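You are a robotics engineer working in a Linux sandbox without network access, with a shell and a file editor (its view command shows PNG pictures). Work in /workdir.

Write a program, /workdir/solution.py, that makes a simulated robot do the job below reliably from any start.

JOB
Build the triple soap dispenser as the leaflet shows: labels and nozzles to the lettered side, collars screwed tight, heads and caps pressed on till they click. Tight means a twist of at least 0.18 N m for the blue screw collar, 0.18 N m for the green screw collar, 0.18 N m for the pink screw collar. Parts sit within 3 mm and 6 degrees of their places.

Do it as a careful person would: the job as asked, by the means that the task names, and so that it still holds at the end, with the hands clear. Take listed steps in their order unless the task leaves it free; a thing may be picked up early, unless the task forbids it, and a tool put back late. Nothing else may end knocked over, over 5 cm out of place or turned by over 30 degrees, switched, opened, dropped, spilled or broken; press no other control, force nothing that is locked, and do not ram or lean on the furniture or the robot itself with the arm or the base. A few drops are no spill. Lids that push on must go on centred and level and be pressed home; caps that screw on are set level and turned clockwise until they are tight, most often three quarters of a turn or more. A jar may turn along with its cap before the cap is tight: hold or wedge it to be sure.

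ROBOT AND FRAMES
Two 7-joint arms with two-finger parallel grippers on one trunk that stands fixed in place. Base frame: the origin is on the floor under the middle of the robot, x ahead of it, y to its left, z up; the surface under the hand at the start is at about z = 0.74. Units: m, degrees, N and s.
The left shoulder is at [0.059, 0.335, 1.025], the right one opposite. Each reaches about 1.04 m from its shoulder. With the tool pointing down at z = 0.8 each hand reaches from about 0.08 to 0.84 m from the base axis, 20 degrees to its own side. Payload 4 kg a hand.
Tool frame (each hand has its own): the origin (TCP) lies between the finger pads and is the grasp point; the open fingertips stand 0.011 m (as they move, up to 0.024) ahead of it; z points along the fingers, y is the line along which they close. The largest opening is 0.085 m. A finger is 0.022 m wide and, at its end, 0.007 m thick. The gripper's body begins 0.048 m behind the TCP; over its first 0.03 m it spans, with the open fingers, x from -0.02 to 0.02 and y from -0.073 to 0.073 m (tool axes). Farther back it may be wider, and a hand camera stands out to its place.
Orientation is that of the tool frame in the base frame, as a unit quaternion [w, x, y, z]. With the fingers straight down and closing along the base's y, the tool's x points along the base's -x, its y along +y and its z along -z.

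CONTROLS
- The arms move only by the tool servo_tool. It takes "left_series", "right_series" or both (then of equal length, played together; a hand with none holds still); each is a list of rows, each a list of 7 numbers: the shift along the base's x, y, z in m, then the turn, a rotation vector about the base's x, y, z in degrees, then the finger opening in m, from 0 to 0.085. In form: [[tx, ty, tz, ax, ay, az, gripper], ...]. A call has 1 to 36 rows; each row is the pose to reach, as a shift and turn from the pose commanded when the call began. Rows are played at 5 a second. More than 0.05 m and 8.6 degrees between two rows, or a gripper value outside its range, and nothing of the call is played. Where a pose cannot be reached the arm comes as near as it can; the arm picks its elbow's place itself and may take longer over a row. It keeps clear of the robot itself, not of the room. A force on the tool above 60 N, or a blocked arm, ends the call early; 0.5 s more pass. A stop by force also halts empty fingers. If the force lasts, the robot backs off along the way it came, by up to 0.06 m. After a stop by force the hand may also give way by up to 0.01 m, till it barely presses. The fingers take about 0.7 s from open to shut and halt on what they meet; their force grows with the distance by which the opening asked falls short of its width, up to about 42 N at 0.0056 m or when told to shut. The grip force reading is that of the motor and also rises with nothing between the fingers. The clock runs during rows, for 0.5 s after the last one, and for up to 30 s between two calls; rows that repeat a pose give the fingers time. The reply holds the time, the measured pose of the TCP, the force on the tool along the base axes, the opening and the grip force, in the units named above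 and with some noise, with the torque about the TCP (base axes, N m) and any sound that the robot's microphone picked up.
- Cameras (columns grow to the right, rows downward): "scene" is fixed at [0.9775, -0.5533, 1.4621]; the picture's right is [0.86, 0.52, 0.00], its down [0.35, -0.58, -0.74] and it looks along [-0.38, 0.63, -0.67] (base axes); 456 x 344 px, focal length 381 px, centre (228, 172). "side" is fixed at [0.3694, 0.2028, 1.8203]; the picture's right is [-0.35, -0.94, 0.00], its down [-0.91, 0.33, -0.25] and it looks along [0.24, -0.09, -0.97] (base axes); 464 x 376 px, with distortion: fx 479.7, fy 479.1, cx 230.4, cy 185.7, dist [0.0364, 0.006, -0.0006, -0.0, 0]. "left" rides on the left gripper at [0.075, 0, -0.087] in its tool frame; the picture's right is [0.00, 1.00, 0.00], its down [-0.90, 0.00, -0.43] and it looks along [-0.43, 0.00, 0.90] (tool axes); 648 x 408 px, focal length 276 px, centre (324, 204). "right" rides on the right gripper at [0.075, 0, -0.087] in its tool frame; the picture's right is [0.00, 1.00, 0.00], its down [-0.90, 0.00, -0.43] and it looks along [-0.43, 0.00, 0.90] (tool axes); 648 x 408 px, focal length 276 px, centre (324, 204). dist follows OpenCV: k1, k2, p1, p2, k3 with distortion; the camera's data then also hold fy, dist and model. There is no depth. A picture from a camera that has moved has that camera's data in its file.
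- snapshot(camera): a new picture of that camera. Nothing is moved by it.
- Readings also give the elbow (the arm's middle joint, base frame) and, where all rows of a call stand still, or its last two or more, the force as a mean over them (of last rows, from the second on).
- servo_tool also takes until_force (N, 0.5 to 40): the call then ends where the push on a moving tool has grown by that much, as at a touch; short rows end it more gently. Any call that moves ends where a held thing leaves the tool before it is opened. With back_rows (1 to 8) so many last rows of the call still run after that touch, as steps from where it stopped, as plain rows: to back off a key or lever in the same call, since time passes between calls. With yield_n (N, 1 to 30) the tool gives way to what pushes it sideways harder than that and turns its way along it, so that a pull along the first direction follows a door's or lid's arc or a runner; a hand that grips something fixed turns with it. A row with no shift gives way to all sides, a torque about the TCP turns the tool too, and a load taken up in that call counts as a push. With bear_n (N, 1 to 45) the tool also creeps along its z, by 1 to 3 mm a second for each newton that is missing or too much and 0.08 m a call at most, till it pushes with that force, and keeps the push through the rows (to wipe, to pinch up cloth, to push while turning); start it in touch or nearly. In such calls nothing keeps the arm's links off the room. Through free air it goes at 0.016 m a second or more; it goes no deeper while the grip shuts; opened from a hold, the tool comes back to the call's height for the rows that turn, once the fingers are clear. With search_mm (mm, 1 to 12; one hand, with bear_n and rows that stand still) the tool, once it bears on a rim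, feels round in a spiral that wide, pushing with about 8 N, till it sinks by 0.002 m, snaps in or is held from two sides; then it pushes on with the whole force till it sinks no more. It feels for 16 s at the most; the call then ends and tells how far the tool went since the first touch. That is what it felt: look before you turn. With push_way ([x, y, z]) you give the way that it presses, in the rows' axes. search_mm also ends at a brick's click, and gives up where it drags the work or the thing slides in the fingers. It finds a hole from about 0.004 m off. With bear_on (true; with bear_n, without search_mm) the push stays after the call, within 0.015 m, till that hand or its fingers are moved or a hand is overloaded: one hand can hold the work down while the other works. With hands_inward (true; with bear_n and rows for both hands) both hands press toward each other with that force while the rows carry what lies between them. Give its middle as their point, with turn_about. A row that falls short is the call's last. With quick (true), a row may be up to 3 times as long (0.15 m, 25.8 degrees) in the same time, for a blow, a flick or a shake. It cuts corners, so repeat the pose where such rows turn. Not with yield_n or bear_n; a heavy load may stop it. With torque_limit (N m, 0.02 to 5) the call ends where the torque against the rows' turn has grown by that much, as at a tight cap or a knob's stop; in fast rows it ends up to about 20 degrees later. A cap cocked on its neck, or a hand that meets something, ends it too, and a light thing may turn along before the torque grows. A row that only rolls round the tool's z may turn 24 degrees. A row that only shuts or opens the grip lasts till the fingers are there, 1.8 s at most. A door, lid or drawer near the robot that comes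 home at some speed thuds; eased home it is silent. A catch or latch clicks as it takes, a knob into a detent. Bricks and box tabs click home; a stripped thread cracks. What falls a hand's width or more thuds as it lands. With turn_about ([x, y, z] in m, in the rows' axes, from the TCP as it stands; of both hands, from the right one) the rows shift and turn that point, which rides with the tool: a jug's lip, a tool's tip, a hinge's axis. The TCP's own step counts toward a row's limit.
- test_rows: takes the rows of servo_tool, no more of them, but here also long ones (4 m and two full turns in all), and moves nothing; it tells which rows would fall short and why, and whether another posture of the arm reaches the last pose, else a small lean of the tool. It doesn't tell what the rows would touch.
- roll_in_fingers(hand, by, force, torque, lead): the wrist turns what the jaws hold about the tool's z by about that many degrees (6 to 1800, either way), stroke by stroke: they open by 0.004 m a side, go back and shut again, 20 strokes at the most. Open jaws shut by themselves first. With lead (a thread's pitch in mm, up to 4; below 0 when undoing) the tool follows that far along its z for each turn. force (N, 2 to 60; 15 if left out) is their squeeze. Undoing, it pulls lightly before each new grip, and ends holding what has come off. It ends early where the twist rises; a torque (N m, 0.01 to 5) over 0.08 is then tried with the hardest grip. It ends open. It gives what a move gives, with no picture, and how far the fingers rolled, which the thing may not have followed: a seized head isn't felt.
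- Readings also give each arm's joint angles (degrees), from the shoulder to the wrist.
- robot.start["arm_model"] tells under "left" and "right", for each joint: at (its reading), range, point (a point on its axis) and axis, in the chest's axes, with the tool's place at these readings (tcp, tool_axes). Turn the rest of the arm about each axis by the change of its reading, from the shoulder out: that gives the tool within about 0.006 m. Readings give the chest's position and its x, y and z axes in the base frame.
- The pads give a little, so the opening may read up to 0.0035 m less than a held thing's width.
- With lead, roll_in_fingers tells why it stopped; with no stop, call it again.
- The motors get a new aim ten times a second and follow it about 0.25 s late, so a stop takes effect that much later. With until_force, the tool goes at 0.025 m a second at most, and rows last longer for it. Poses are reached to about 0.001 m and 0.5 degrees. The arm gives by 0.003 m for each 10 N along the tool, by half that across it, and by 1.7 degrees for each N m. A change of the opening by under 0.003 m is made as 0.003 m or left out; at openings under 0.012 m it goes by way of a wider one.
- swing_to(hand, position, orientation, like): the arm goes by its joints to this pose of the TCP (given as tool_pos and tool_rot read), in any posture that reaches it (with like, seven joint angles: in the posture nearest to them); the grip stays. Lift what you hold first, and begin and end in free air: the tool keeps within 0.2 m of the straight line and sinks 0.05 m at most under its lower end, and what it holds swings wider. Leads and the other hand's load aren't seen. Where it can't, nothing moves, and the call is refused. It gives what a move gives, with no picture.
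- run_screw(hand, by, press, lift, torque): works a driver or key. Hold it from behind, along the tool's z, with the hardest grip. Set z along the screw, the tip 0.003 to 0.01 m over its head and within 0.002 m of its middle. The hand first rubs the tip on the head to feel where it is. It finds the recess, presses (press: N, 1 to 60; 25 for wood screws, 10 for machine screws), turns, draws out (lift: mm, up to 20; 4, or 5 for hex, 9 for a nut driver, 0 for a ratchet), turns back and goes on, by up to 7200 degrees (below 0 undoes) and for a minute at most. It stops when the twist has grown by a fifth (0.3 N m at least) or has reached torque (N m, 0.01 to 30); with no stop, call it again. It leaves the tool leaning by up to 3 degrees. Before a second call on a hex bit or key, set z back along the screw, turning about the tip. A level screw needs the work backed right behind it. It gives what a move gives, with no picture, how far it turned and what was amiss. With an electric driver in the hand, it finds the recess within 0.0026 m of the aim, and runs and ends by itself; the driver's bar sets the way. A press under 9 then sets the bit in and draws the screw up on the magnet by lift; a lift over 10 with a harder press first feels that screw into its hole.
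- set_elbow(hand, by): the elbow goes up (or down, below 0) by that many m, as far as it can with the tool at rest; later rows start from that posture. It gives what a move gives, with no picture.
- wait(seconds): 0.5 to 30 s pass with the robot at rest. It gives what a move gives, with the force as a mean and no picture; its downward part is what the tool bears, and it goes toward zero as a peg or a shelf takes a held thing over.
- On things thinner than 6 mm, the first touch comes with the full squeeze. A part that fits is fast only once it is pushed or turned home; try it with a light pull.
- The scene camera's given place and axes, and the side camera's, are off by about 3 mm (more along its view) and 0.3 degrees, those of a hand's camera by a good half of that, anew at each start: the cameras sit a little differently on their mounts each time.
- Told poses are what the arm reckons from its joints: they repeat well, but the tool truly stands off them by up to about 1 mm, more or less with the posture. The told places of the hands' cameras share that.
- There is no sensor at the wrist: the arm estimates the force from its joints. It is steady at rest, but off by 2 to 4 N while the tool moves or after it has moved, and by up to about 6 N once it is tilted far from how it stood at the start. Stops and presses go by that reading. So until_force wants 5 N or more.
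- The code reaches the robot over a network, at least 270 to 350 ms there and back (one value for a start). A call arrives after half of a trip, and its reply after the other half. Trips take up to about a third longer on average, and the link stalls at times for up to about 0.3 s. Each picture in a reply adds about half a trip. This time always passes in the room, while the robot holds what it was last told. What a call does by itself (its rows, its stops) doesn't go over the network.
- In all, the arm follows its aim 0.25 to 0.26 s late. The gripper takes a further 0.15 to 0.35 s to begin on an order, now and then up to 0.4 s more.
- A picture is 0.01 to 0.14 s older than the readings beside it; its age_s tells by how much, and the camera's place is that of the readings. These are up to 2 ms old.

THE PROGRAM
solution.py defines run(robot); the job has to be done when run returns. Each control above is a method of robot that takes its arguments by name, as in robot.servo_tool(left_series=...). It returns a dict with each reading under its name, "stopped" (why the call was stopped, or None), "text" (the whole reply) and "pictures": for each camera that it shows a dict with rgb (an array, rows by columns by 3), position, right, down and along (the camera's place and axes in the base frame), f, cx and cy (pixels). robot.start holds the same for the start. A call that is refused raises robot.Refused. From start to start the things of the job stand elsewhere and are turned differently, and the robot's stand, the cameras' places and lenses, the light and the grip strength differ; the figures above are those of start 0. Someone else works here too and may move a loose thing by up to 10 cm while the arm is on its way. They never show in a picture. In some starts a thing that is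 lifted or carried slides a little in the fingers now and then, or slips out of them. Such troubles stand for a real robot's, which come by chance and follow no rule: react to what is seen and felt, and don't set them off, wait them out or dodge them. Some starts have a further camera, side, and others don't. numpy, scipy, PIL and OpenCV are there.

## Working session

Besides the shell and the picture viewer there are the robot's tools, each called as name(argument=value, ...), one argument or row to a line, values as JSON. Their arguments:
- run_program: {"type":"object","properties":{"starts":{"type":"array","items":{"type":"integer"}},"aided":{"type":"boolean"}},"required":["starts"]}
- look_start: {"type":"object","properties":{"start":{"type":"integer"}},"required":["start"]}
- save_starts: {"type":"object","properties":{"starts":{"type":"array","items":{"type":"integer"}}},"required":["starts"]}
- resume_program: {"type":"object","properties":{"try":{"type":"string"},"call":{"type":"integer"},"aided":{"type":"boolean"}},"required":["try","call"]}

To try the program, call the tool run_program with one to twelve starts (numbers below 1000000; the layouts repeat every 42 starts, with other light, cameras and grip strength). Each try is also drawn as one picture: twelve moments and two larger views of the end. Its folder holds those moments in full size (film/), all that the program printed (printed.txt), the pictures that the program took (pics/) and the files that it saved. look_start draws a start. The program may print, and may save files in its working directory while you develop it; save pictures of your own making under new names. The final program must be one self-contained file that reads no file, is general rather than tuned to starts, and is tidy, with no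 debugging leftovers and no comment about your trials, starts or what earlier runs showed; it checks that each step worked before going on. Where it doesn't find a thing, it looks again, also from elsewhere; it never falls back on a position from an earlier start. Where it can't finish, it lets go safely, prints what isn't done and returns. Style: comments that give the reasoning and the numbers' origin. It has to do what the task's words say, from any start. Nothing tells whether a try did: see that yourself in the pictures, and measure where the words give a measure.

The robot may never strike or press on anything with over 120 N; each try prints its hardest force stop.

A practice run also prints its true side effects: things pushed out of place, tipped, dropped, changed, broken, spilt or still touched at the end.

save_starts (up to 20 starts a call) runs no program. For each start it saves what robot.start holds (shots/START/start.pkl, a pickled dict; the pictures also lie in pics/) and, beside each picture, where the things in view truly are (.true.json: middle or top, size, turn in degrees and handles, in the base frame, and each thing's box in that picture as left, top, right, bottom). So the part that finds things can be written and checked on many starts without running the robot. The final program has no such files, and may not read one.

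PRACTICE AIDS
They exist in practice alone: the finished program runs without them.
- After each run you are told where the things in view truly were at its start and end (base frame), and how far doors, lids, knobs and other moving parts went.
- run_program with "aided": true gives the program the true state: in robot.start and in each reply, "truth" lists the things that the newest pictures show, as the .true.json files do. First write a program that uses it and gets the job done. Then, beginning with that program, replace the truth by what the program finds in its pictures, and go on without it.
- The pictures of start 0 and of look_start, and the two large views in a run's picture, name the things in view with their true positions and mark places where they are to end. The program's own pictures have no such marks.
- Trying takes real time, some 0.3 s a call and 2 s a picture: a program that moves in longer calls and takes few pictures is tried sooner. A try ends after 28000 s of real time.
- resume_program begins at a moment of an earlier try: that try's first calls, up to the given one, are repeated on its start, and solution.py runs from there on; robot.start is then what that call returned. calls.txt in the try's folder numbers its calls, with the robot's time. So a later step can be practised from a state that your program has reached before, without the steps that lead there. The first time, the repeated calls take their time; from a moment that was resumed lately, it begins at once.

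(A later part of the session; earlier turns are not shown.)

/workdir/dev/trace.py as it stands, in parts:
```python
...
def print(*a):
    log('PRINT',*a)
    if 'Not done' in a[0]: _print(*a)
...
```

run_program(
  starts=[163,164,165,166,167,168,169,170,171,172,173,174],
)

```text
start 163: the program ran to its end; ended at 1306 s after 655 calls; force stops 0; side effects: none; picture: runs/043_start163/film.png
truly, at the start (base frame, m): dispenser stand middle [0.446, -0.052, 0.796], turned -3.0 degrees; blue dispenser bottle middle [0.587, 0.171, 0.796], turned -138.0 degrees; pump insert middle [0.42, -0.227, 0.812], turned -68.0 degrees; green dispenser bottle middle [0.562, 0.341, 0.796], turned 55.0 degrees; pump insert middle [0.438, -0.273, 0.812], turned -68.0 degrees; pink dispenser bottle middle [0.295, 0.141, 0.796], turned 155.0 degrees; pump insert middle [0.457, -0.319, 0.812], turned -68.0 degrees; yoke plate middle [0.481, 0.17, 0.758], turned -88.0 degrees; blue screw collar middle [0.621, -0.252, 0.749], turned -95.0 degrees; blue pump head middle [0.612, -0.154, 0.75], turned 87.0 degrees; green screw collar middle [0.314, -0.329, 0.749], turned -44.0 degrees; green pump head middle [0.31, -0.464, 0.75], turned 49.0 degrees; pink screw collar middle [0.284, -0.251, 0.749], turned -111.0 degrees; pink pump head middle [0.501, -0.444, 0.75], turned -97.0 degrees; lock cap middle [0.401, 0.186, 0.749], turned -12.0 degrees; lock cap middle [0.301, 0.245, 0.749], turned -79.0 degrees
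truly, at the end (base frame, m): dispenser stand middle [0.446, -0.052, 0.796], turned -3.0 degrees; blue dispenser bottle middle [0.378, -0.048, 0.804], turned -4.0 degrees; pump insert middle [0.379, -0.048, 0.843], turned -63.0 degrees; green dispenser bottle middle [0.446, -0.052, 0.804], turned -4.0 degrees; pump insert middle [0.447, -0.052, 0.843], turned -34.0 degrees; pink dispenser bottle middle [0.513, -0.056, 0.804], turned -4.0 degrees; pump insert middle [0.513, -0.056, 0.843], turned -35.0 degrees; yoke plate middle [0.446, -0.052, 0.838], turned 177.0 degrees; blue screw collar middle [0.378, -0.048, 0.857], turned -78.0 degrees; blue pump head middle [0.378, -0.06, 0.902], turned -2.0 degrees; green screw collar middle [0.446, -0.052, 0.857], turned -28.0 degrees; green pump head middle [0.445, -0.064, 0.902], turned -5.0 degrees; pink screw collar middle [0.513, -0.056, 0.857], turned -89.0 degrees; pink pump head middle [0.513, -0.068, 0.902], turned -2.0 degrees; lock cap middle [0.332, -0.045, 0.851], turned -16.0 degrees; lock cap middle [0.56, -0.058, 0.851], turned -129.0 degrees
Setback: the blue head has turned
Setback: the green head is not where it was
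All parts are fitted.

start 164: the program ran to its end; ended at 1803 s after 803 calls; force stops 0; side effects: none; picture: runs/043_start164/film.png
truly, at the start (base frame, m): dispenser stand middle [0.425, 0.074, 0.796], turned 143.0 degrees; blue dispenser bottle middle [0.671, 0.045, 0.796], turned -105.0 degrees; pump insert middle [0.533, -0.126, 0.812], turned -80.0 degrees; green dispenser bottle middle [0.618, 0.182, 0.796], turned -28.0 degrees; pump insert middle [0.542, -0.175, 0.812], turned -80.0 degrees; pink dispenser bottle middle [0.565, 0.283, 0.796], turned 168.0 degrees; pump insert middle [0.551, -0.224, 0.812], turned -80.0 degrees; yoke plate middle [0.426, 0.374, 0.758], turned -80.0 degrees; blue screw collar middle [0.463, -0.323, 0.749], turned 81.0 degrees; blue pump head middle [0.319, -0.269, 0.75], turned -170.0 degrees; green screw collar middle [0.459, -0.44, 0.749], turned 6.0 degrees; green pump head middle [0.639, -0.066, 0.75], turned -18.0 degrees; pink screw collar middle [0.606, 0.088, 0.749], turned 4.0 degrees; pink pump head middle [0.357, -0.086, 0.75], turned 147.0 degrees; lock cap middle [0.328, 0.224, 0.749], turned -27.0 degrees; lock cap middle [0.52, 0.483, 0.749], turned 136.0 degrees
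truly, at the end (base frame, m): dispenser stand middle [0.425, 0.074, 0.796], turned 142.0 degrees; blue dispenser bottle middle [0.479, 0.032, 0.804], turned 141.0 degrees; pump insert middle [0.479, 0.032, 0.843], turned -62.0 degrees; green dispenser bottle middle [0.425, 0.074, 0.804], turned 142.0 degrees; pump insert middle [0.426, 0.074, 0.843], turned -55.0 degrees; pink dispenser bottle middle [0.371, 0.116, 0.804], turned 141.0 degrees; pump insert middle [0.372, 0.116, 0.843], turned -41.0 degrees; yoke plate middle [0.425, 0.074, 0.838], turned -38.0 degrees; blue screw collar middle [0.479, 0.032, 0.857], turned 110.0 degrees; blue pump head middle [0.486, 0.042, 0.902], turned 142.0 degrees; green screw collar middle [0.425, 0.074, 0.857], turned 63.0 degrees; green pump head middle [0.432, 0.083, 0.902], turned 144.0 degrees; pink screw collar middle [0.371, 0.116, 0.857], turned -15.0 degrees; pink pump head middle [0.378, 0.125, 0.902], turned 142.0 degrees; lock cap middle [0.335, 0.143, 0.851], turned -65.0 degrees; lock cap middle [0.515, 0.004, 0.851], turned 82.0 degrees
Setback: stopped in row 3 (left hand): the held thing left the tool; the commanded pose is now the measured one
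Setback: stopped in row 11 (right hand): the held thing left the tool; the commanded pose is now the measured one
All parts are fitted.

start 165: the program ran to its end; ended at 1491 s after 756 calls; force stops 0; side effects: none; picture: runs/043_start165/film.png
truly, at the start (base frame, m): dispenser stand middle [0.512, -0.143, 0.796], turned 89.0 degrees; blue dispenser bottle middle [0.396, -0.024, 0.796], turned 140.0 degrees; pump insert middle [0.579, -0.355, 0.812], turned -113.0 degrees; green dispenser bottle middle [0.6, 0.359, 0.796], turned -90.0 degrees; pump insert middle [0.56, -0.401, 0.812], turned -113.0 degrees; pink dispenser bottle middle [0.629, -0.098, 0.796], turned 138.0 degrees; pump insert middle [0.541, -0.447, 0.812], turned -113.0 degrees; yoke plate middle [0.521, 0.18, 0.758], turned -103.0 degrees; blue screw collar middle [0.403, -0.16, 0.749], turned -88.0 degrees; blue pump head middle [0.696, -0.514, 0.75], turned -73.0 degrees; green screw collar middle [0.522, -0.575, 0.749], turned 28.0 degrees; green pump head middle [0.737, -0.368, 0.75], turned 47.0 degrees; pink screw collar middle [0.408, -0.298, 0.749], turned -21.0 degrees; pink pump head middle [0.656, -0.174, 0.75], turned 26.0 degrees; lock cap middle [0.667, 0.122, 0.749], turned 105.0 degrees; lock cap middle [0.689, 0.18, 0.749], turned -67.0 degrees
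truly, at the end (base frame, m): dispenser stand middle [0.512, -0.143, 0.796], turned 89.0 degrees; blue dispenser bottle middle [0.511, -0.211, 0.804], turned 87.0 degrees; pump insert middle [0.51, -0.211, 0.843], turned -92.0 degrees; green dispenser bottle middle [0.512, -0.143, 0.804], turned 89.0 degrees; pump insert middle [0.512, -0.143, 0.843], turned -77.0 degrees; pink dispenser bottle middle [0.513, -0.075, 0.804], turned 88.0 degrees; pump insert middle [0.513, -0.075, 0.843], turned -77.0 degrees; yoke plate middle [0.512, -0.143, 0.838], turned -91.0 degrees; blue screw collar middle [0.511, -0.211, 0.857], turned -115.0 degrees; blue pump head middle [0.523, -0.211, 0.902], turned 89.0 degrees; green screw collar middle [0.512, -0.143, 0.857], turned 64.0 degrees; green pump head middle [0.524, -0.144, 0.902], turned 89.0 degrees; pink screw collar middle [0.513, -0.075, 0.857], turned -35.0 degrees; pink pump head middle [0.525, -0.075, 0.902], turned 90.0 degrees; lock cap middle [0.51, -0.257, 0.851], turned 134.0 degrees; lock cap middle [0.514, -0.029, 0.851], turned -98.0 degrees
Setback: the green bottle does not go in
Setback: the cap is not where it was
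All parts are fitted.

start 166: the program ran to its end; ended at 1381 s after 689 calls; force stops 0; side effects: none; picture: runs/043_start166/film.png
truly, at the start (base frame, m): dispenser stand middle [0.464, -0.02, 0.796], turned 33.0 degrees; blue dispenser bottle middle [0.652, 0.064, 0.796], turned -20.0 degrees; pump insert middle [0.441, -0.203, 0.812], turned -79.0 degrees; green dispenser bottle middle [0.565, 0.287, 0.796], turned -149.0 degrees; pump insert middle [0.451, -0.252, 0.812], turned -79.0 degrees; pink dispenser bottle middle [0.309, 0.259, 0.796], turned -114.0 degrees; pump insert middle [0.461, -0.301, 0.812], turned -79.0 degrees; yoke plate middle [0.399, 0.281, 0.758], turned -84.0 degrees; blue screw collar middle [0.645, -0.224, 0.749], turned -21.0 degrees; blue pump head middle [0.579, -0.453, 0.75], turned 169.0 degrees; green screw collar middle [0.696, -0.361, 0.749], turned 145.0 degrees; green pump head middle [0.373, -0.516, 0.75], turned -82.0 degrees; pink screw collar middle [0.651, -0.162, 0.749], turned -18.0 degrees; pink pump head middle [0.332, -0.176, 0.75], turned -150.0 degrees; lock cap middle [0.542, 0.213, 0.749], turned -36.0 degrees; lock cap middle [0.6, 0.157, 0.749], turned -21.0 degrees
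truly, at the end (base frame, m): dispenser stand middle [0.464, -0.019, 0.796], turned 33.0 degrees; blue dispenser bottle middle [0.407, -0.056, 0.804], turned 32.0 degrees; pump insert middle [0.407, -0.057, 0.843], turned -47.0 degrees; green dispenser bottle middle [0.464, -0.019, 0.804], turned 32.0 degrees; pump insert middle [0.464, -0.019, 0.843], turned -60.0 degrees; pink dispenser bottle middle [0.521, 0.018, 0.804], turned 33.0 degrees; pump insert middle [0.521, 0.018, 0.843], turned -42.0 degrees; yoke plate middle [0.464, -0.019, 0.838], turned -147.0 degrees; blue screw collar middle [0.407, -0.056, 0.857], turned 0.0 degrees; blue pump head middle [0.414, -0.066, 0.902], turned 34.0 degrees; green screw collar middle [0.464, -0.019, 0.857], turned 177.0 degrees; green pump head middle [0.47, -0.029, 0.902], turned 33.0 degrees; pink screw collar middle [0.521, 0.018, 0.857], turned -9.0 degrees; pink pump head middle [0.528, 0.008, 0.902], turned 33.0 degrees; lock cap middle [0.56, 0.043, 0.851], turned -49.0 degrees; lock cap middle [0.368, -0.082, 0.851], turned -58.0 degrees
Setback: stopped in row 6 (left hand): the held thing left the tool; the commanded pose is now the measured one
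Setback: the pink head has turned
All parts are fitted.

start 167: the program ran to its end; ended at 1206 s after 593 calls; force stops 0; side effects: none; picture: runs/043_start167/film.png
truly, at the start (base frame, m): dispenser stand middle [0.57, -0.177, 0.796], turned -175.0 degrees; blue dispenser bottle middle [0.381, 0.116, 0.796], turned -125.0 degrees; pump insert middle [0.685, -0.375, 0.812], turned -103.0 degrees; green dispenser bottle middle [0.625, 0.379, 0.796], turned 136.0 degrees; pump insert middle [0.674, -0.424, 0.812], turned -103.0 degrees; pink dispenser bottle middle [0.492, 0.007, 0.796], turned 167.0 degrees; pump insert middle [0.662, -0.473, 0.812], turned -103.0 degrees; yoke plate middle [0.487, 0.218, 0.758], turned -103.0 degrees; blue screw collar middle [0.558, -0.299, 0.749], turned 56.0 degrees; blue pump head middle [0.329, -0.394, 0.75], turned 122.0 degrees; green screw collar middle [0.398, -0.166, 0.749], turned -7.0 degrees; green pump head middle [0.411, -0.359, 0.75], turned -63.0 degrees; pink screw collar middle [0.564, -0.501, 0.749], turned 19.0 degrees; pink pump head middle [0.536, -0.385, 0.75], turned 19.0 degrees; lock cap middle [0.329, 0.215, 0.749], turned -116.0 degrees; lock cap middle [0.357, 0.013, 0.749], turned -116.0 degrees
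truly, at the end (base frame, m): dispenser stand middle [0.571, -0.177, 0.796], turned -175.0 degrees; blue dispenser bottle middle [0.638, -0.171, 0.804], turned -176.0 degrees; pump insert middle [0.638, -0.171, 0.843], turned -86.0 degrees; green dispenser bottle middle [0.57, -0.177, 0.804], turned -176.0 degrees; pump insert middle [0.57, -0.177, 0.843], turned -86.0 degrees; pink dispenser bottle middle [0.502, -0.183, 0.804], turned -176.0 degrees; pump insert middle [0.503, -0.182, 0.843], turned -73.0 degrees; yoke plate middle [0.57, -0.176, 0.838], turned -175.0 degrees; blue screw collar middle [0.638, -0.171, 0.857], turned 64.0 degrees; blue pump head middle [0.637, -0.159, 0.902], turned -175.0 degrees; green screw collar middle [0.57, -0.177, 0.857], turned -30.0 degrees; green pump head middle [0.57, -0.165, 0.902], turned -176.0 degrees; pink screw collar middle [0.502, -0.183, 0.857], turned 40.0 degrees; pink pump head middle [0.501, -0.171, 0.902], turned -174.0 degrees; lock cap middle [0.457, -0.186, 0.851], turned -156.0 degrees; lock cap middle [0.684, -0.167, 0.851], turned -126.0 degrees
All parts are fitted.

start 168: the program ran to its end; ended at 1511 s after 717 calls; force stops 0; side effects: none; picture: runs/043_start168/film.png
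truly, at the start (base frame, m): dispenser stand middle [0.639, 0.11, 0.796], turned -89.0 degrees; blue dispenser bottle middle [0.502, 0.462, 0.796], turned 18.0 degrees; pump insert middle [0.752, -0.226, 0.812], turned -125.0 degrees; green dispenser bottle middle [0.548, 0.288, 0.796], turned 78.0 degrees; pump insert middle [0.724, -0.267, 0.812], turned -125.0 degrees; pink dispenser bottle middle [0.544, 0.126, 0.796], turned 158.0 degrees; pump insert middle [0.695, -0.308, 0.812], turned -125.0 degrees; yoke plate middle [0.621, 0.394, 0.758], turned -92.0 degrees; blue screw collar middle [0.492, -0.102, 0.749], turned -97.0 degrees; blue pump head middle [0.535, 0.051, 0.75], turned 154.0 degrees; green screw collar middle [0.545, -0.338, 0.749], turned -135.0 degrees; green pump head middle [0.513, -0.195, 0.75], turned -102.0 degrees; pink screw collar middle [0.745, -0.067, 0.749], turned -17.0 degrees; pink pump head middle [0.616, -0.11, 0.75], turned -32.0 degrees; lock cap middle [0.799, 0.318, 0.749], turned 87.0 degrees; lock cap middle [0.778, 0.421, 0.749], turned 14.0 degrees
truly, at the end (base frame, m): dispenser stand middle [0.639, 0.11, 0.796], turned -89.0 degrees; blue dispenser bottle middle [0.638, 0.178, 0.804], turned -90.0 degrees; pump insert middle [0.638, 0.178, 0.843], turned -75.0 degrees; green dispenser bottle middle [0.639, 0.11, 0.804], turned -90.0 degrees; pump insert middle [0.639, 0.11, 0.843], turned -90.0 degrees; pink dispenser bottle middle [0.64, 0.043, 0.804], turned -90.0 degrees; pump insert middle [0.64, 0.043, 0.843], turned -88.0 degrees; yoke plate middle [0.639, 0.11, 0.838], turned -89.0 degrees; blue screw collar middle [0.638, 0.178, 0.857], turned -80.0 degrees; blue pump head middle [0.626, 0.178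, 0.902], turned -89.0 degrees; green screw collar middle [0.639, 0.11, 0.857], turned -56.0 degrees; green pump head middle [0.627, 0.11, 0.902], turned -89.0 degrees; pink screw collar middle [0.64, 0.043, 0.857], turned -15.0 degrees; pink pump head middle [0.628, 0.043, 0.902], turned -90.0 degrees; lock cap middle [0.641, -0.004, 0.851], turned 43.0 degrees; lock cap middle [0.638, 0.224, 0.851], turned 31.0 degrees
Setback: stopped in row 5 (left hand): the held thing left the tool; the commanded pose is now the measured one
All parts are fitted.

start 169: the program ran to its end; ended at 1200 s after 596 calls; force stops 0; side effects: none; picture: runs/043_start169/film.png
truly, at the start (base frame, m): dispenser stand middle [0.516, 0.01, 0.796], turned 103.0 degrees; blue dispenser bottle middle [0.339, 0.266, 0.796], turned -65.0 degrees; pump insert middle [0.545, -0.306, 0.812], turned -101.0 degrees; green dispenser bottle middle [0.62, 0.341, 0.796], turned 77.0 degrees; pump insert middle [0.536, -0.355, 0.812], turned -101.0 degrees; pink dispenser bottle middle [0.376, 0.145, 0.796], turned 87.0 degrees; pump insert middle [0.527, -0.404, 0.812], turned -101.0 degrees; yoke plate middle [0.475, 0.313, 0.758], turned -87.0 degrees; blue screw collar middle [0.42, -0.332, 0.749], turned -1.0 degrees; blue pump head middle [0.379, -0.109, 0.75], turned 65.0 degrees; green screw collar middle [0.398, -0.441, 0.749], turned -131.0 degrees; green pump head middle [0.381, -0.22, 0.75], turned -158.0 degrees; pink screw collar middle [0.468, -0.181, 0.749], turned 74.0 degrees; pink pump head middle [0.744, -0.217, 0.75], turned 67.0 degrees; lock cap middle [0.381, -0.05, 0.749], turned -108.0 degrees; lock cap middle [0.398, 0.438, 0.749],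 turned 123.0 degrees
truly, at the end (base frame, m): dispenser stand middle [0.516, 0.01, 0.796], turned 103.0 degrees; blue dispenser bottle middle [0.532, -0.056, 0.804], turned 101.0 degrees; pump insert middle [0.532, -0.056, 0.843], turned -79.0 degrees; green dispenser bottle middle [0.516, 0.01, 0.804], turned 102.0 degrees; pump insert middle [0.516, 0.01, 0.843], turned -64.0 degrees; pink dispenser bottle middle [0.501, 0.077, 0.804], turned 102.0 degrees; pump insert middle [0.501, 0.076, 0.843], turned -47.0 degrees; yoke plate middle [0.517, 0.011, 0.838], turned -77.0 degrees; blue screw collar middle [0.532, -0.056, 0.857], turned 14.0 degrees; blue pump head middle [0.543, -0.053, 0.902], turned 104.0 degrees; green screw collar middle [0.516, 0.01, 0.857], turned -86.0 degrees; green pump head middle [0.528, 0.012, 0.902], turned 99.0 degrees; pink screw collar middle [0.501, 0.077, 0.857], turned 88.0 degrees; pink pump head middle [0.513, 0.079, 0.902], turned 103.0 degrees; lock cap middle [0.542, -0.101, 0.851], turned -126.0 degrees; lock cap middle [0.491, 0.122, 0.851], turned 76.0 degrees
All parts are fitted.

start 170: the program ran to its end; ended at 1453 s after 676 calls; force stops 0; side effects: none; picture: runs/043_start170/film.png
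truly, at the start (base frame, m): dispenser stand middle [0.429, -0.031, 0.796], turned 10.0 degrees; blue dispenser bottle middle [0.57, 0.081, 0.796], turned 52.0 degrees; pump insert middle [0.587, -0.297, 0.812], turned -116.0 degrees; green dispenser bottle middle [0.356, 0.209, 0.796], turned -113.0 degrees; pump insert middle [0.565, -0.342, 0.812], turned -116.0 degrees; pink dispenser bottle middle [0.474, 0.111, 0.796], turned 59.0 degrees; pump insert middle [0.543, -0.387, 0.812], turned -116.0 degrees; yoke plate middle [0.449, 0.333, 0.758], turned -96.0 degrees; blue screw collar middle [0.678, -0.317, 0.749], turned 9.0 degrees; blue pump head middle [0.345, -0.25, 0.75], turned -115.0 degrees; green screw collar middle [0.484, -0.18, 0.749], turned -95.0 degrees; green pump head middle [0.407, -0.281, 0.75], turned 6.0 degrees; pink screw collar middle [0.334, -0.353, 0.749], turned -43.0 degrees; pink pump head middle [0.657, -0.199, 0.75], turned -116.0 degrees; lock cap middle [0.403, 0.097, 0.749], turned 142.0 degrees; lock cap middle [0.578, 0.227, 0.749], turned 50.0 degrees
truly, at the end (base frame, m): dispenser stand middle [0.43, -0.031, 0.796], turned 10.0 degrees; blue dispenser bottle middle [0.363, -0.042, 0.804], turned 9.0 degrees; pump insert middle [0.362, -0.042, 0.843], turned -81.0 degrees; green dispenser bottle middle [0.43, -0.031, 0.804], turned 9.0 degrees; pump insert middle [0.43, -0.031, 0.843], turned -85.0 degrees; pink dispenser bottle middle [0.497, -0.02, 0.804], turned 8.0 degrees; pump insert middle [0.497, -0.02, 0.843], turned -70.0 degrees; yoke plate middle [0.43, -0.031, 0.838], turned -170.0 degrees; blue screw collar middle [0.363, -0.042, 0.857], turned 34.0 degrees; blue pump head middle [0.364, -0.054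, 0.902], turned 6.0 degrees; green screw collar middle [0.43, -0.031, 0.857], turned -81.0 degrees; green pump head middle [0.432, -0.043, 0.902], turned 10.0 degrees; pink screw collar middle [0.497, -0.02, 0.857], turned -23.0 degrees; pink pump head middle [0.499, -0.031, 0.902], turned 9.0 degrees; lock cap middle [0.318, -0.051, 0.851], turned 136.0 degrees; lock cap middle [0.542, -0.012, 0.851], turned 29.0 degrees
Setback: stopped in row 1 (right hand): the held thing left the tool; the commanded pose is now the measured one
Setback: stopped in row 7 (right hand): the held thing left the tool; the commanded pose is now the measured one
All parts are fitted.

start 171: the program ran to its end; ended at 1269 s after 622 calls; force stops 0; side effects: none; picture: runs/043_start171/film.png
truly, at the start (base frame, m): dispenser stand middle [0.526, 0.097, 0.796], turned -2.0 degrees; blue dispenser bottle middle [0.341, 0.125, 0.796], turned 7.0 degrees; pump insert middle [0.563, -0.17, 0.812], turned -81.0 degrees; green dispenser bottle middle [0.38, 0.265, 0.796], turned -171.0 degrees; pump insert middle [0.571, -0.22, 0.812], turned -81.0 degrees; pink dispenser bottle middle [0.503, -0.053, 0.796], turned 122.0 degrees; pump insert middle [0.579, -0.269, 0.812], turned -81.0 degrees; yoke plate middle [0.463, 0.338, 0.758], turned -94.0 degrees; blue screw collar middle [0.406, -0.116, 0.749], turned -138.0 degrees; blue pump head middle [0.408, -0.289, 0.75], turned -149.0 degrees; green screw collar middle [0.482, -0.2, 0.749], turned -26.0 degrees; green pump head middle [0.34, -0.035, 0.75], turned 152.0 degrees; pink screw collar middle [0.725, -0.242, 0.749], turned 18.0 degrees; pink pump head middle [0.668, -0.147, 0.75], turned 155.0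 degrees; lock cap middle [0.399, -0.041, 0.749], turned 57.0 degrees; lock cap middle [0.538, 0.226, 0.749], turned -140.0 degrees
truly, at the end (base frame, m): dispenser stand middle [0.526, 0.097, 0.796], turned -2.0 degrees; blue dispenser bottle middle [0.459, 0.099, 0.804], turned -2.0 degrees; pump insert middle [0.459, 0.099, 0.843], turned -47.0 degrees; green dispenser bottle middle [0.527, 0.096, 0.804], turned -2.0 degrees; pump insert middle [0.526, 0.096, 0.843], turned -47.0 degrees; pink dispenser bottle middle [0.595, 0.095, 0.804], turned -2.0 degrees; pump insert middle [0.595, 0.096, 0.843], turned -38.0 degrees; yoke plate middle [0.526, 0.097, 0.838], turned 178.0 degrees; blue screw collar middle [0.459, 0.099, 0.857], turned -123.0 degrees; blue pump head middle [0.458, 0.087, 0.902], turned -1.0 degrees; green screw collar middle [0.527, 0.096, 0.857], turned -11.0 degrees; green pump head middle [0.526, 0.084, 0.902], turned -2.0 degrees; pink screw collar middle [0.595, 0.095, 0.857], turned -40.0 degrees; pink pump head middle [0.594, 0.083, 0.902], turned -1.0 degrees; lock cap middle [0.412, 0.101, 0.851], turned 69.0 degrees; lock cap middle [0.64, 0.093, 0.851], turned -158.0 degrees
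All parts are fitted.

start 172: the program ran to its end; ended at 1639 s after 844 calls; force stops 0; side effects: none; picture: runs/043_start172/film.png
truly, at the start (base frame, m): dispenser stand middle [0.609, -0.014, 0.796], turned -86.0 degrees; blue dispenser bottle middle [0.703, 0.092, 0.796], turned 4.0 degrees; pump insert middle [0.628, -0.252, 0.812], turned -115.0 degrees; green dispenser bottle middle [0.667, 0.412, 0.796], turned 69.0 degrees; pump insert middle [0.608, -0.297, 0.812], turned -115.0 degrees; pink dispenser bottle middle [0.78, 0.213, 0.796], turned 129.0 degrees; pump insert middle [0.587, -0.342, 0.812], turned -115.0 degrees; yoke plate middle [0.507, 0.266, 0.758], turned -96.0 degrees; blue screw collar middle [0.463, -0.161, 0.749], turned -127.0 degrees; blue pump head middle [0.534, -0.455, 0.75], turned 96.0 degrees; green screw collar middle [0.796, -0.121, 0.749], turned 177.0 degrees; green pump head middle [0.729, -0.105, 0.75], turned -118.0 degrees; pink screw collar middle [0.828, -0.231, 0.749], turned -151.0 degrees; pink pump head middle [0.43, -0.048, 0.75], turned -79.0 degrees; lock cap middle [0.432, 0.266, 0.749], turned 38.0 degrees; lock cap middle [0.443, 0.052, 0.749], turned -125.0 degrees
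truly, at the end (base frame, m): dispenser stand middle [0.609, -0.014, 0.796], turned -86.0 degrees; blue dispenser bottle middle [0.604, 0.054, 0.804], turned -87.0 degrees; pump insert middle [0.605, 0.054, 0.843], turned -86.0 degrees; green dispenser bottle middle [0.609, -0.014, 0.804], turned -87.0 degrees; pump insert middle [0.61, -0.014, 0.843], turned -88.0 degrees; pink dispenser bottle middle [0.615, -0.081, 0.804], turned -86.0 degrees; pump insert middle [0.615, -0.082, 0.843], turned -86.0 degrees; yoke plate middle [0.609, -0.013, 0.838], turned -86.0 degrees; blue screw collar middle [0.604, 0.054, 0.857], turned -121.0 degrees; blue pump head middle [0.592, 0.053, 0.902], turned -85.0 degrees; green screw collar middle [0.609, -0.014, 0.857], turned -176.0 degrees; green pump head middle [0.598, -0.015, 0.902], turned -86.0 degrees; pink screw collar middle [0.615, -0.081, 0.857], turned -142.0 degrees; pink pump head middle [0.603, -0.082, 0.902], turned -85.0 degrees; lock cap middle [0.618, -0.128, 0.851], turned -3.0 degrees; lock cap middle [0.601, 0.1, 0.851], turned -108.0 degrees
Setback: the pink bottle does not go in
Setback: stopped in row 3 (left hand): the held thing left the tool; the commanded pose is now the measured one
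All parts are fitted.

start 173: the program ran to its end; ended at 1221 s after 602 calls; force stops 0; side effects: none; picture: runs/043_start173/film.png
truly, at the start (base frame, m): dispenser stand middle [0.563, 0.109, 0.796], turned -82.0 degrees; blue dispenser bottle middle [0.687, 0.108, 0.796], turned 159.0 degrees; pump insert middle [0.605, -0.13, 0.812], turned -116.0 degrees; green dispenser bottle middle [0.399, 0.339, 0.796], turned -18.0 degrees; pump insert middle [0.583, -0.175, 0.812], turned -116.0 degrees; pink dispenser bottle middle [0.42, 0.168, 0.796], turned -119.0 degrees; pump insert middle [0.561, -0.22, 0.812], turned -116.0 degrees; yoke plate middle [0.535, 0.416, 0.758], turned -100.0 degrees; blue screw collar middle [0.653, -0.338, 0.749], turned -92.0 degrees; blue pump head middle [0.446, -0.316, 0.75], turned 137.0 degrees; green screw collar middle [0.417, -0.036, 0.749], turned 109.0 degrees; green pump head middle [0.666, 0.024, 0.75], turned -132.0 degrees; pink screw collar middle [0.423, -0.126, 0.749], turned 174.0 degrees; pink pump head middle [0.396, 0.072, 0.75], turned -162.0 degrees; lock cap middle [0.692, 0.191, 0.749], turned 99.0 degrees; pump holder middle [0.583, -0.175, 0.785], turned -116.0 degrees
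truly, at the end (base frame, m): dispenser stand middle [0.563, 0.108, 0.796], turned -82.0 degrees; blue dispenser bottle middle [0.554, 0.176, 0.804], turned -83.0 degrees; pump insert middle [0.554, 0.176, 0.843], turned -82.0 degrees; green dispenser bottle middle [0.564, 0.108, 0.804], turned -83.0 degrees; pump insert middle [0.563, 0.108, 0.843], turned -85.0 degrees; pink dispenser bottle middle [0.573, 0.041, 0.804], turned -83.0 degrees; pump insert middle [0.573, 0.041, 0.843], turned -96.0 degrees; yoke plate middle [0.563, 0.108, 0.838], turned -82.0 degrees; blue screw collar middle [0.554, 0.176, 0.857], turned -82.0 degrees; blue pump head middle [0.542, 0.174, 0.902], turned -81.0 degrees; green screw collar middle [0.564, 0.108, 0.857], turned 122.0 degrees; green pump head middle [0.552, 0.107, 0.902], turned -82.0 degrees; pink screw collar middle [0.573, 0.041, 0.857], turned -175.0 degrees; pink pump head middle [0.561, 0.04, 0.902], turned -83.0 degrees; lock cap middle [0.547, 0.221, 0.851], turned 105.0 degrees; lock cap middle [0.58, -0.004, 0.851], turned 85.0 degrees
Setback: the cap is not where it was
All parts are fitted.

start 174: the program ran to its end; ended at 1245 s after 623 calls; force stops 0; side effects: none; picture: runs/043_start174/film.png
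truly, at the start (base frame, m): dispenser stand middle [0.598, 0.016, 0.796], turned 163.0 degrees; blue dispenser bottle middle [0.646, 0.392, 0.796], turned -105.0 degrees; pump insert middle [0.638, -0.29, 0.812], turned -94.0 degrees; green dispenser bottle middle [0.553, 0.419, 0.796], turned 87.0 degrees; pump insert middle [0.634, -0.34, 0.812], turned -94.0 degrees; pink dispenser bottle middle [0.596, 0.249, 0.796], turned 79.0 degrees; pump insert middle [0.631, -0.389, 0.812], turned -94.0 degrees; yoke plate middle [0.453, 0.238, 0.758], turned -111.0 degrees; blue screw collar middle [0.724, -0.157, 0.749], turned 50.0 degrees; blue pump head middle [0.496, -0.105, 0.75], turned 79.0 degrees; green screw collar middle [0.411, -0.007, 0.749], turned 24.0 degrees; green pump head middle [0.477, -0.414, 0.75], turned -148.0 degrees; pink screw collar middle [0.557, -0.17, 0.749], turned -12.0 degrees; pink pump head middle [0.494, -0.236, 0.75], turned 16.0 degrees; lock cap middle [0.664, 0.134, 0.749], turned 63.0 degrees; lock cap middle [0.348, -0.019, 0.749], turned -166.0 degrees
truly, at the end (base frame, m): dispenser stand middle [0.599, 0.017, 0.796], turned 163.0 degrees; blue dispenser bottle middle [0.665, -0.003, 0.804], turned 162.0 degrees; pump insert middle [0.665, -0.003, 0.843], turned -65.0 degrees; green dispenser bottle middle [0.6, 0.017, 0.804], turned 162.0 degrees; pump insert middle [0.6, 0.017, 0.843], turned -61.0 degrees; pink dispenser bottle middle [0.535, 0.037, 0.804], turned 163.0 degrees; pump insert middle [0.535, 0.037, 0.843], turned -48.0 degrees; yoke plate middle [0.6, 0.017, 0.838], turned 163.0 degrees; blue screw collar middle [0.665, -0.003, 0.857], turned 52.0 degrees; blue pump head middle [0.668, 0.009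, 0.902], turned 164.0 degrees; green screw collar middle [0.6, 0.017, 0.857], turned 23.0 degrees; green pump head middle [0.603, 0.029, 0.902], turned 162.0 degrees; pink screw collar middle [0.535, 0.037, 0.857], turned -13.0 degrees; pink pump head middle [0.538, 0.048, 0.902], turned 163.0 degrees; lock cap middle [0.708, -0.016, 0.851], turned 60.0 degrees; lock cap middle [0.49, 0.05, 0.851], turned -154.0 degrees
All parts are fitted.
```

```bash
cd /workdir && md5sum solution.py && ls runs/043_start170 && python3 - <<'E'
import glob
tw=[];ang=[]
for f in sorted(glob.glob('/workdir/runs/041_*/log.txt')):
    last=None
    for l in open(f):
        w=l.split()
        if len(w)>1 and w[1]=='stroke': last=float(w[5])-float(w[6])
        if len(w)>1 and w[1]=='TIGHT': tw.append(last); ang.append(int(w[2]))
print(len(tw),'collars: final twist',round(min(tw),2),'-',round(max(tw),2),'N m; turned',min(ang),'-',max(ang))
E
diff <(sed -n '/def stroke(self/,/^def run/p' src_v6/j_job.py | head -62) <(sed -n '/def stroke(self/,/^def run/p' src/j_job.py | head -62) && echo "screwing code unchanged"
```

```text
c64e95cb1e47fe0def869b9f50d9f7d9  solution.py
calls.txt
film
film.png
pics
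printed.txt
solution.py
33 collars: final twist 0.36 - 0.79 N m; turned 679 - 736
screwing code unchanged
```

View /workdir/runs/043_start170/film.png

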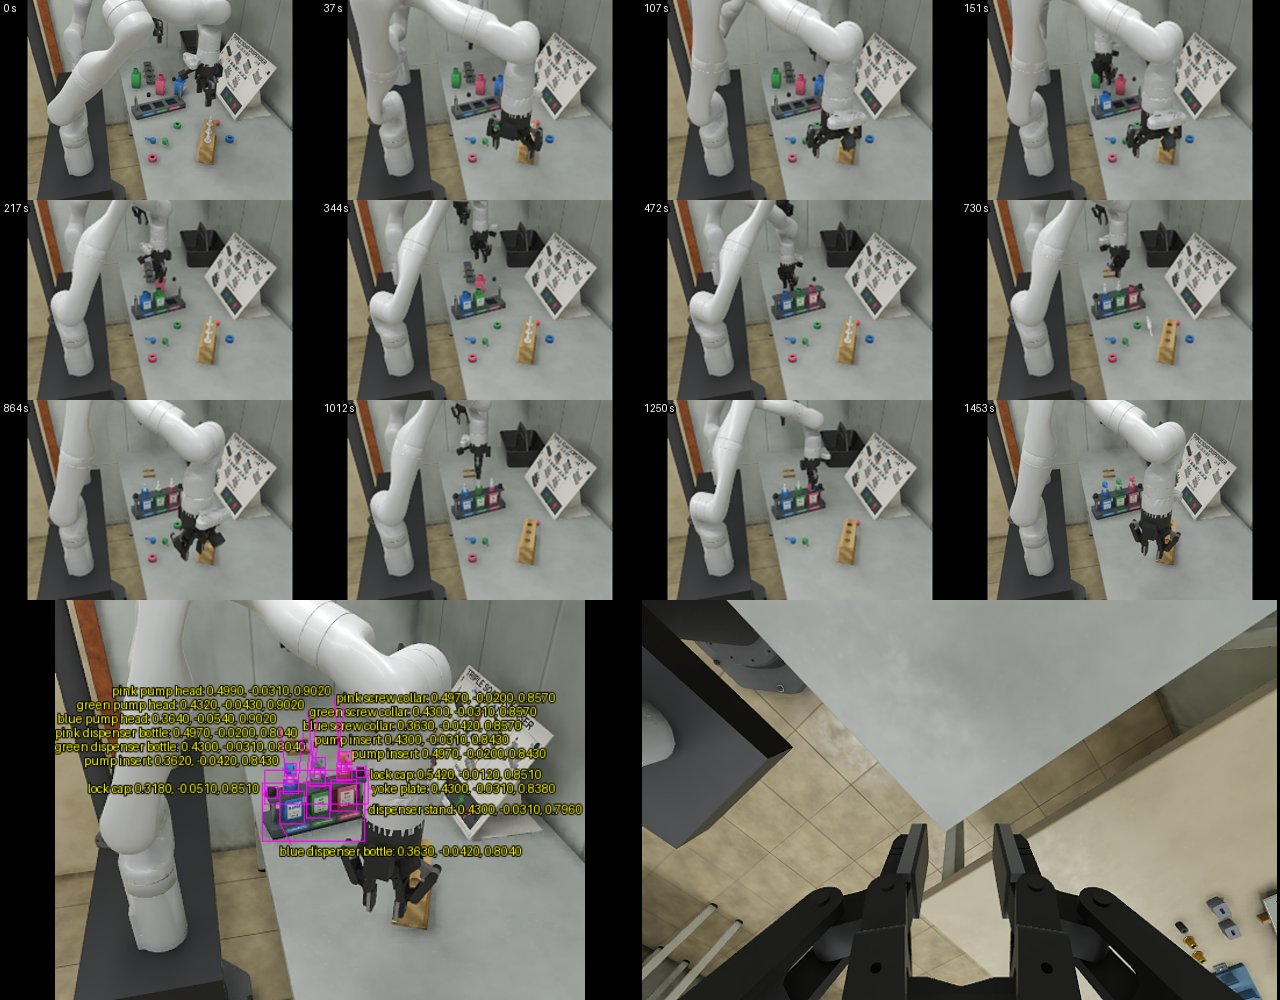

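```bash
cd /workdir && md5sum solution.py && wc -l solution.py && python3 -c "import ast;ast.parse(open('solution.py').read());print('parses')" && grep -nE "open\(|pickle|\.true|truth|imwrite|np\.load|np\.save" solution.py | head; ls runs | tail -3
```

```text
c64e95cb1e47fe0def869b9f50d9f7d9  solution.py
2422 solution.py
parses
043_start172
043_start173
043_start174
```

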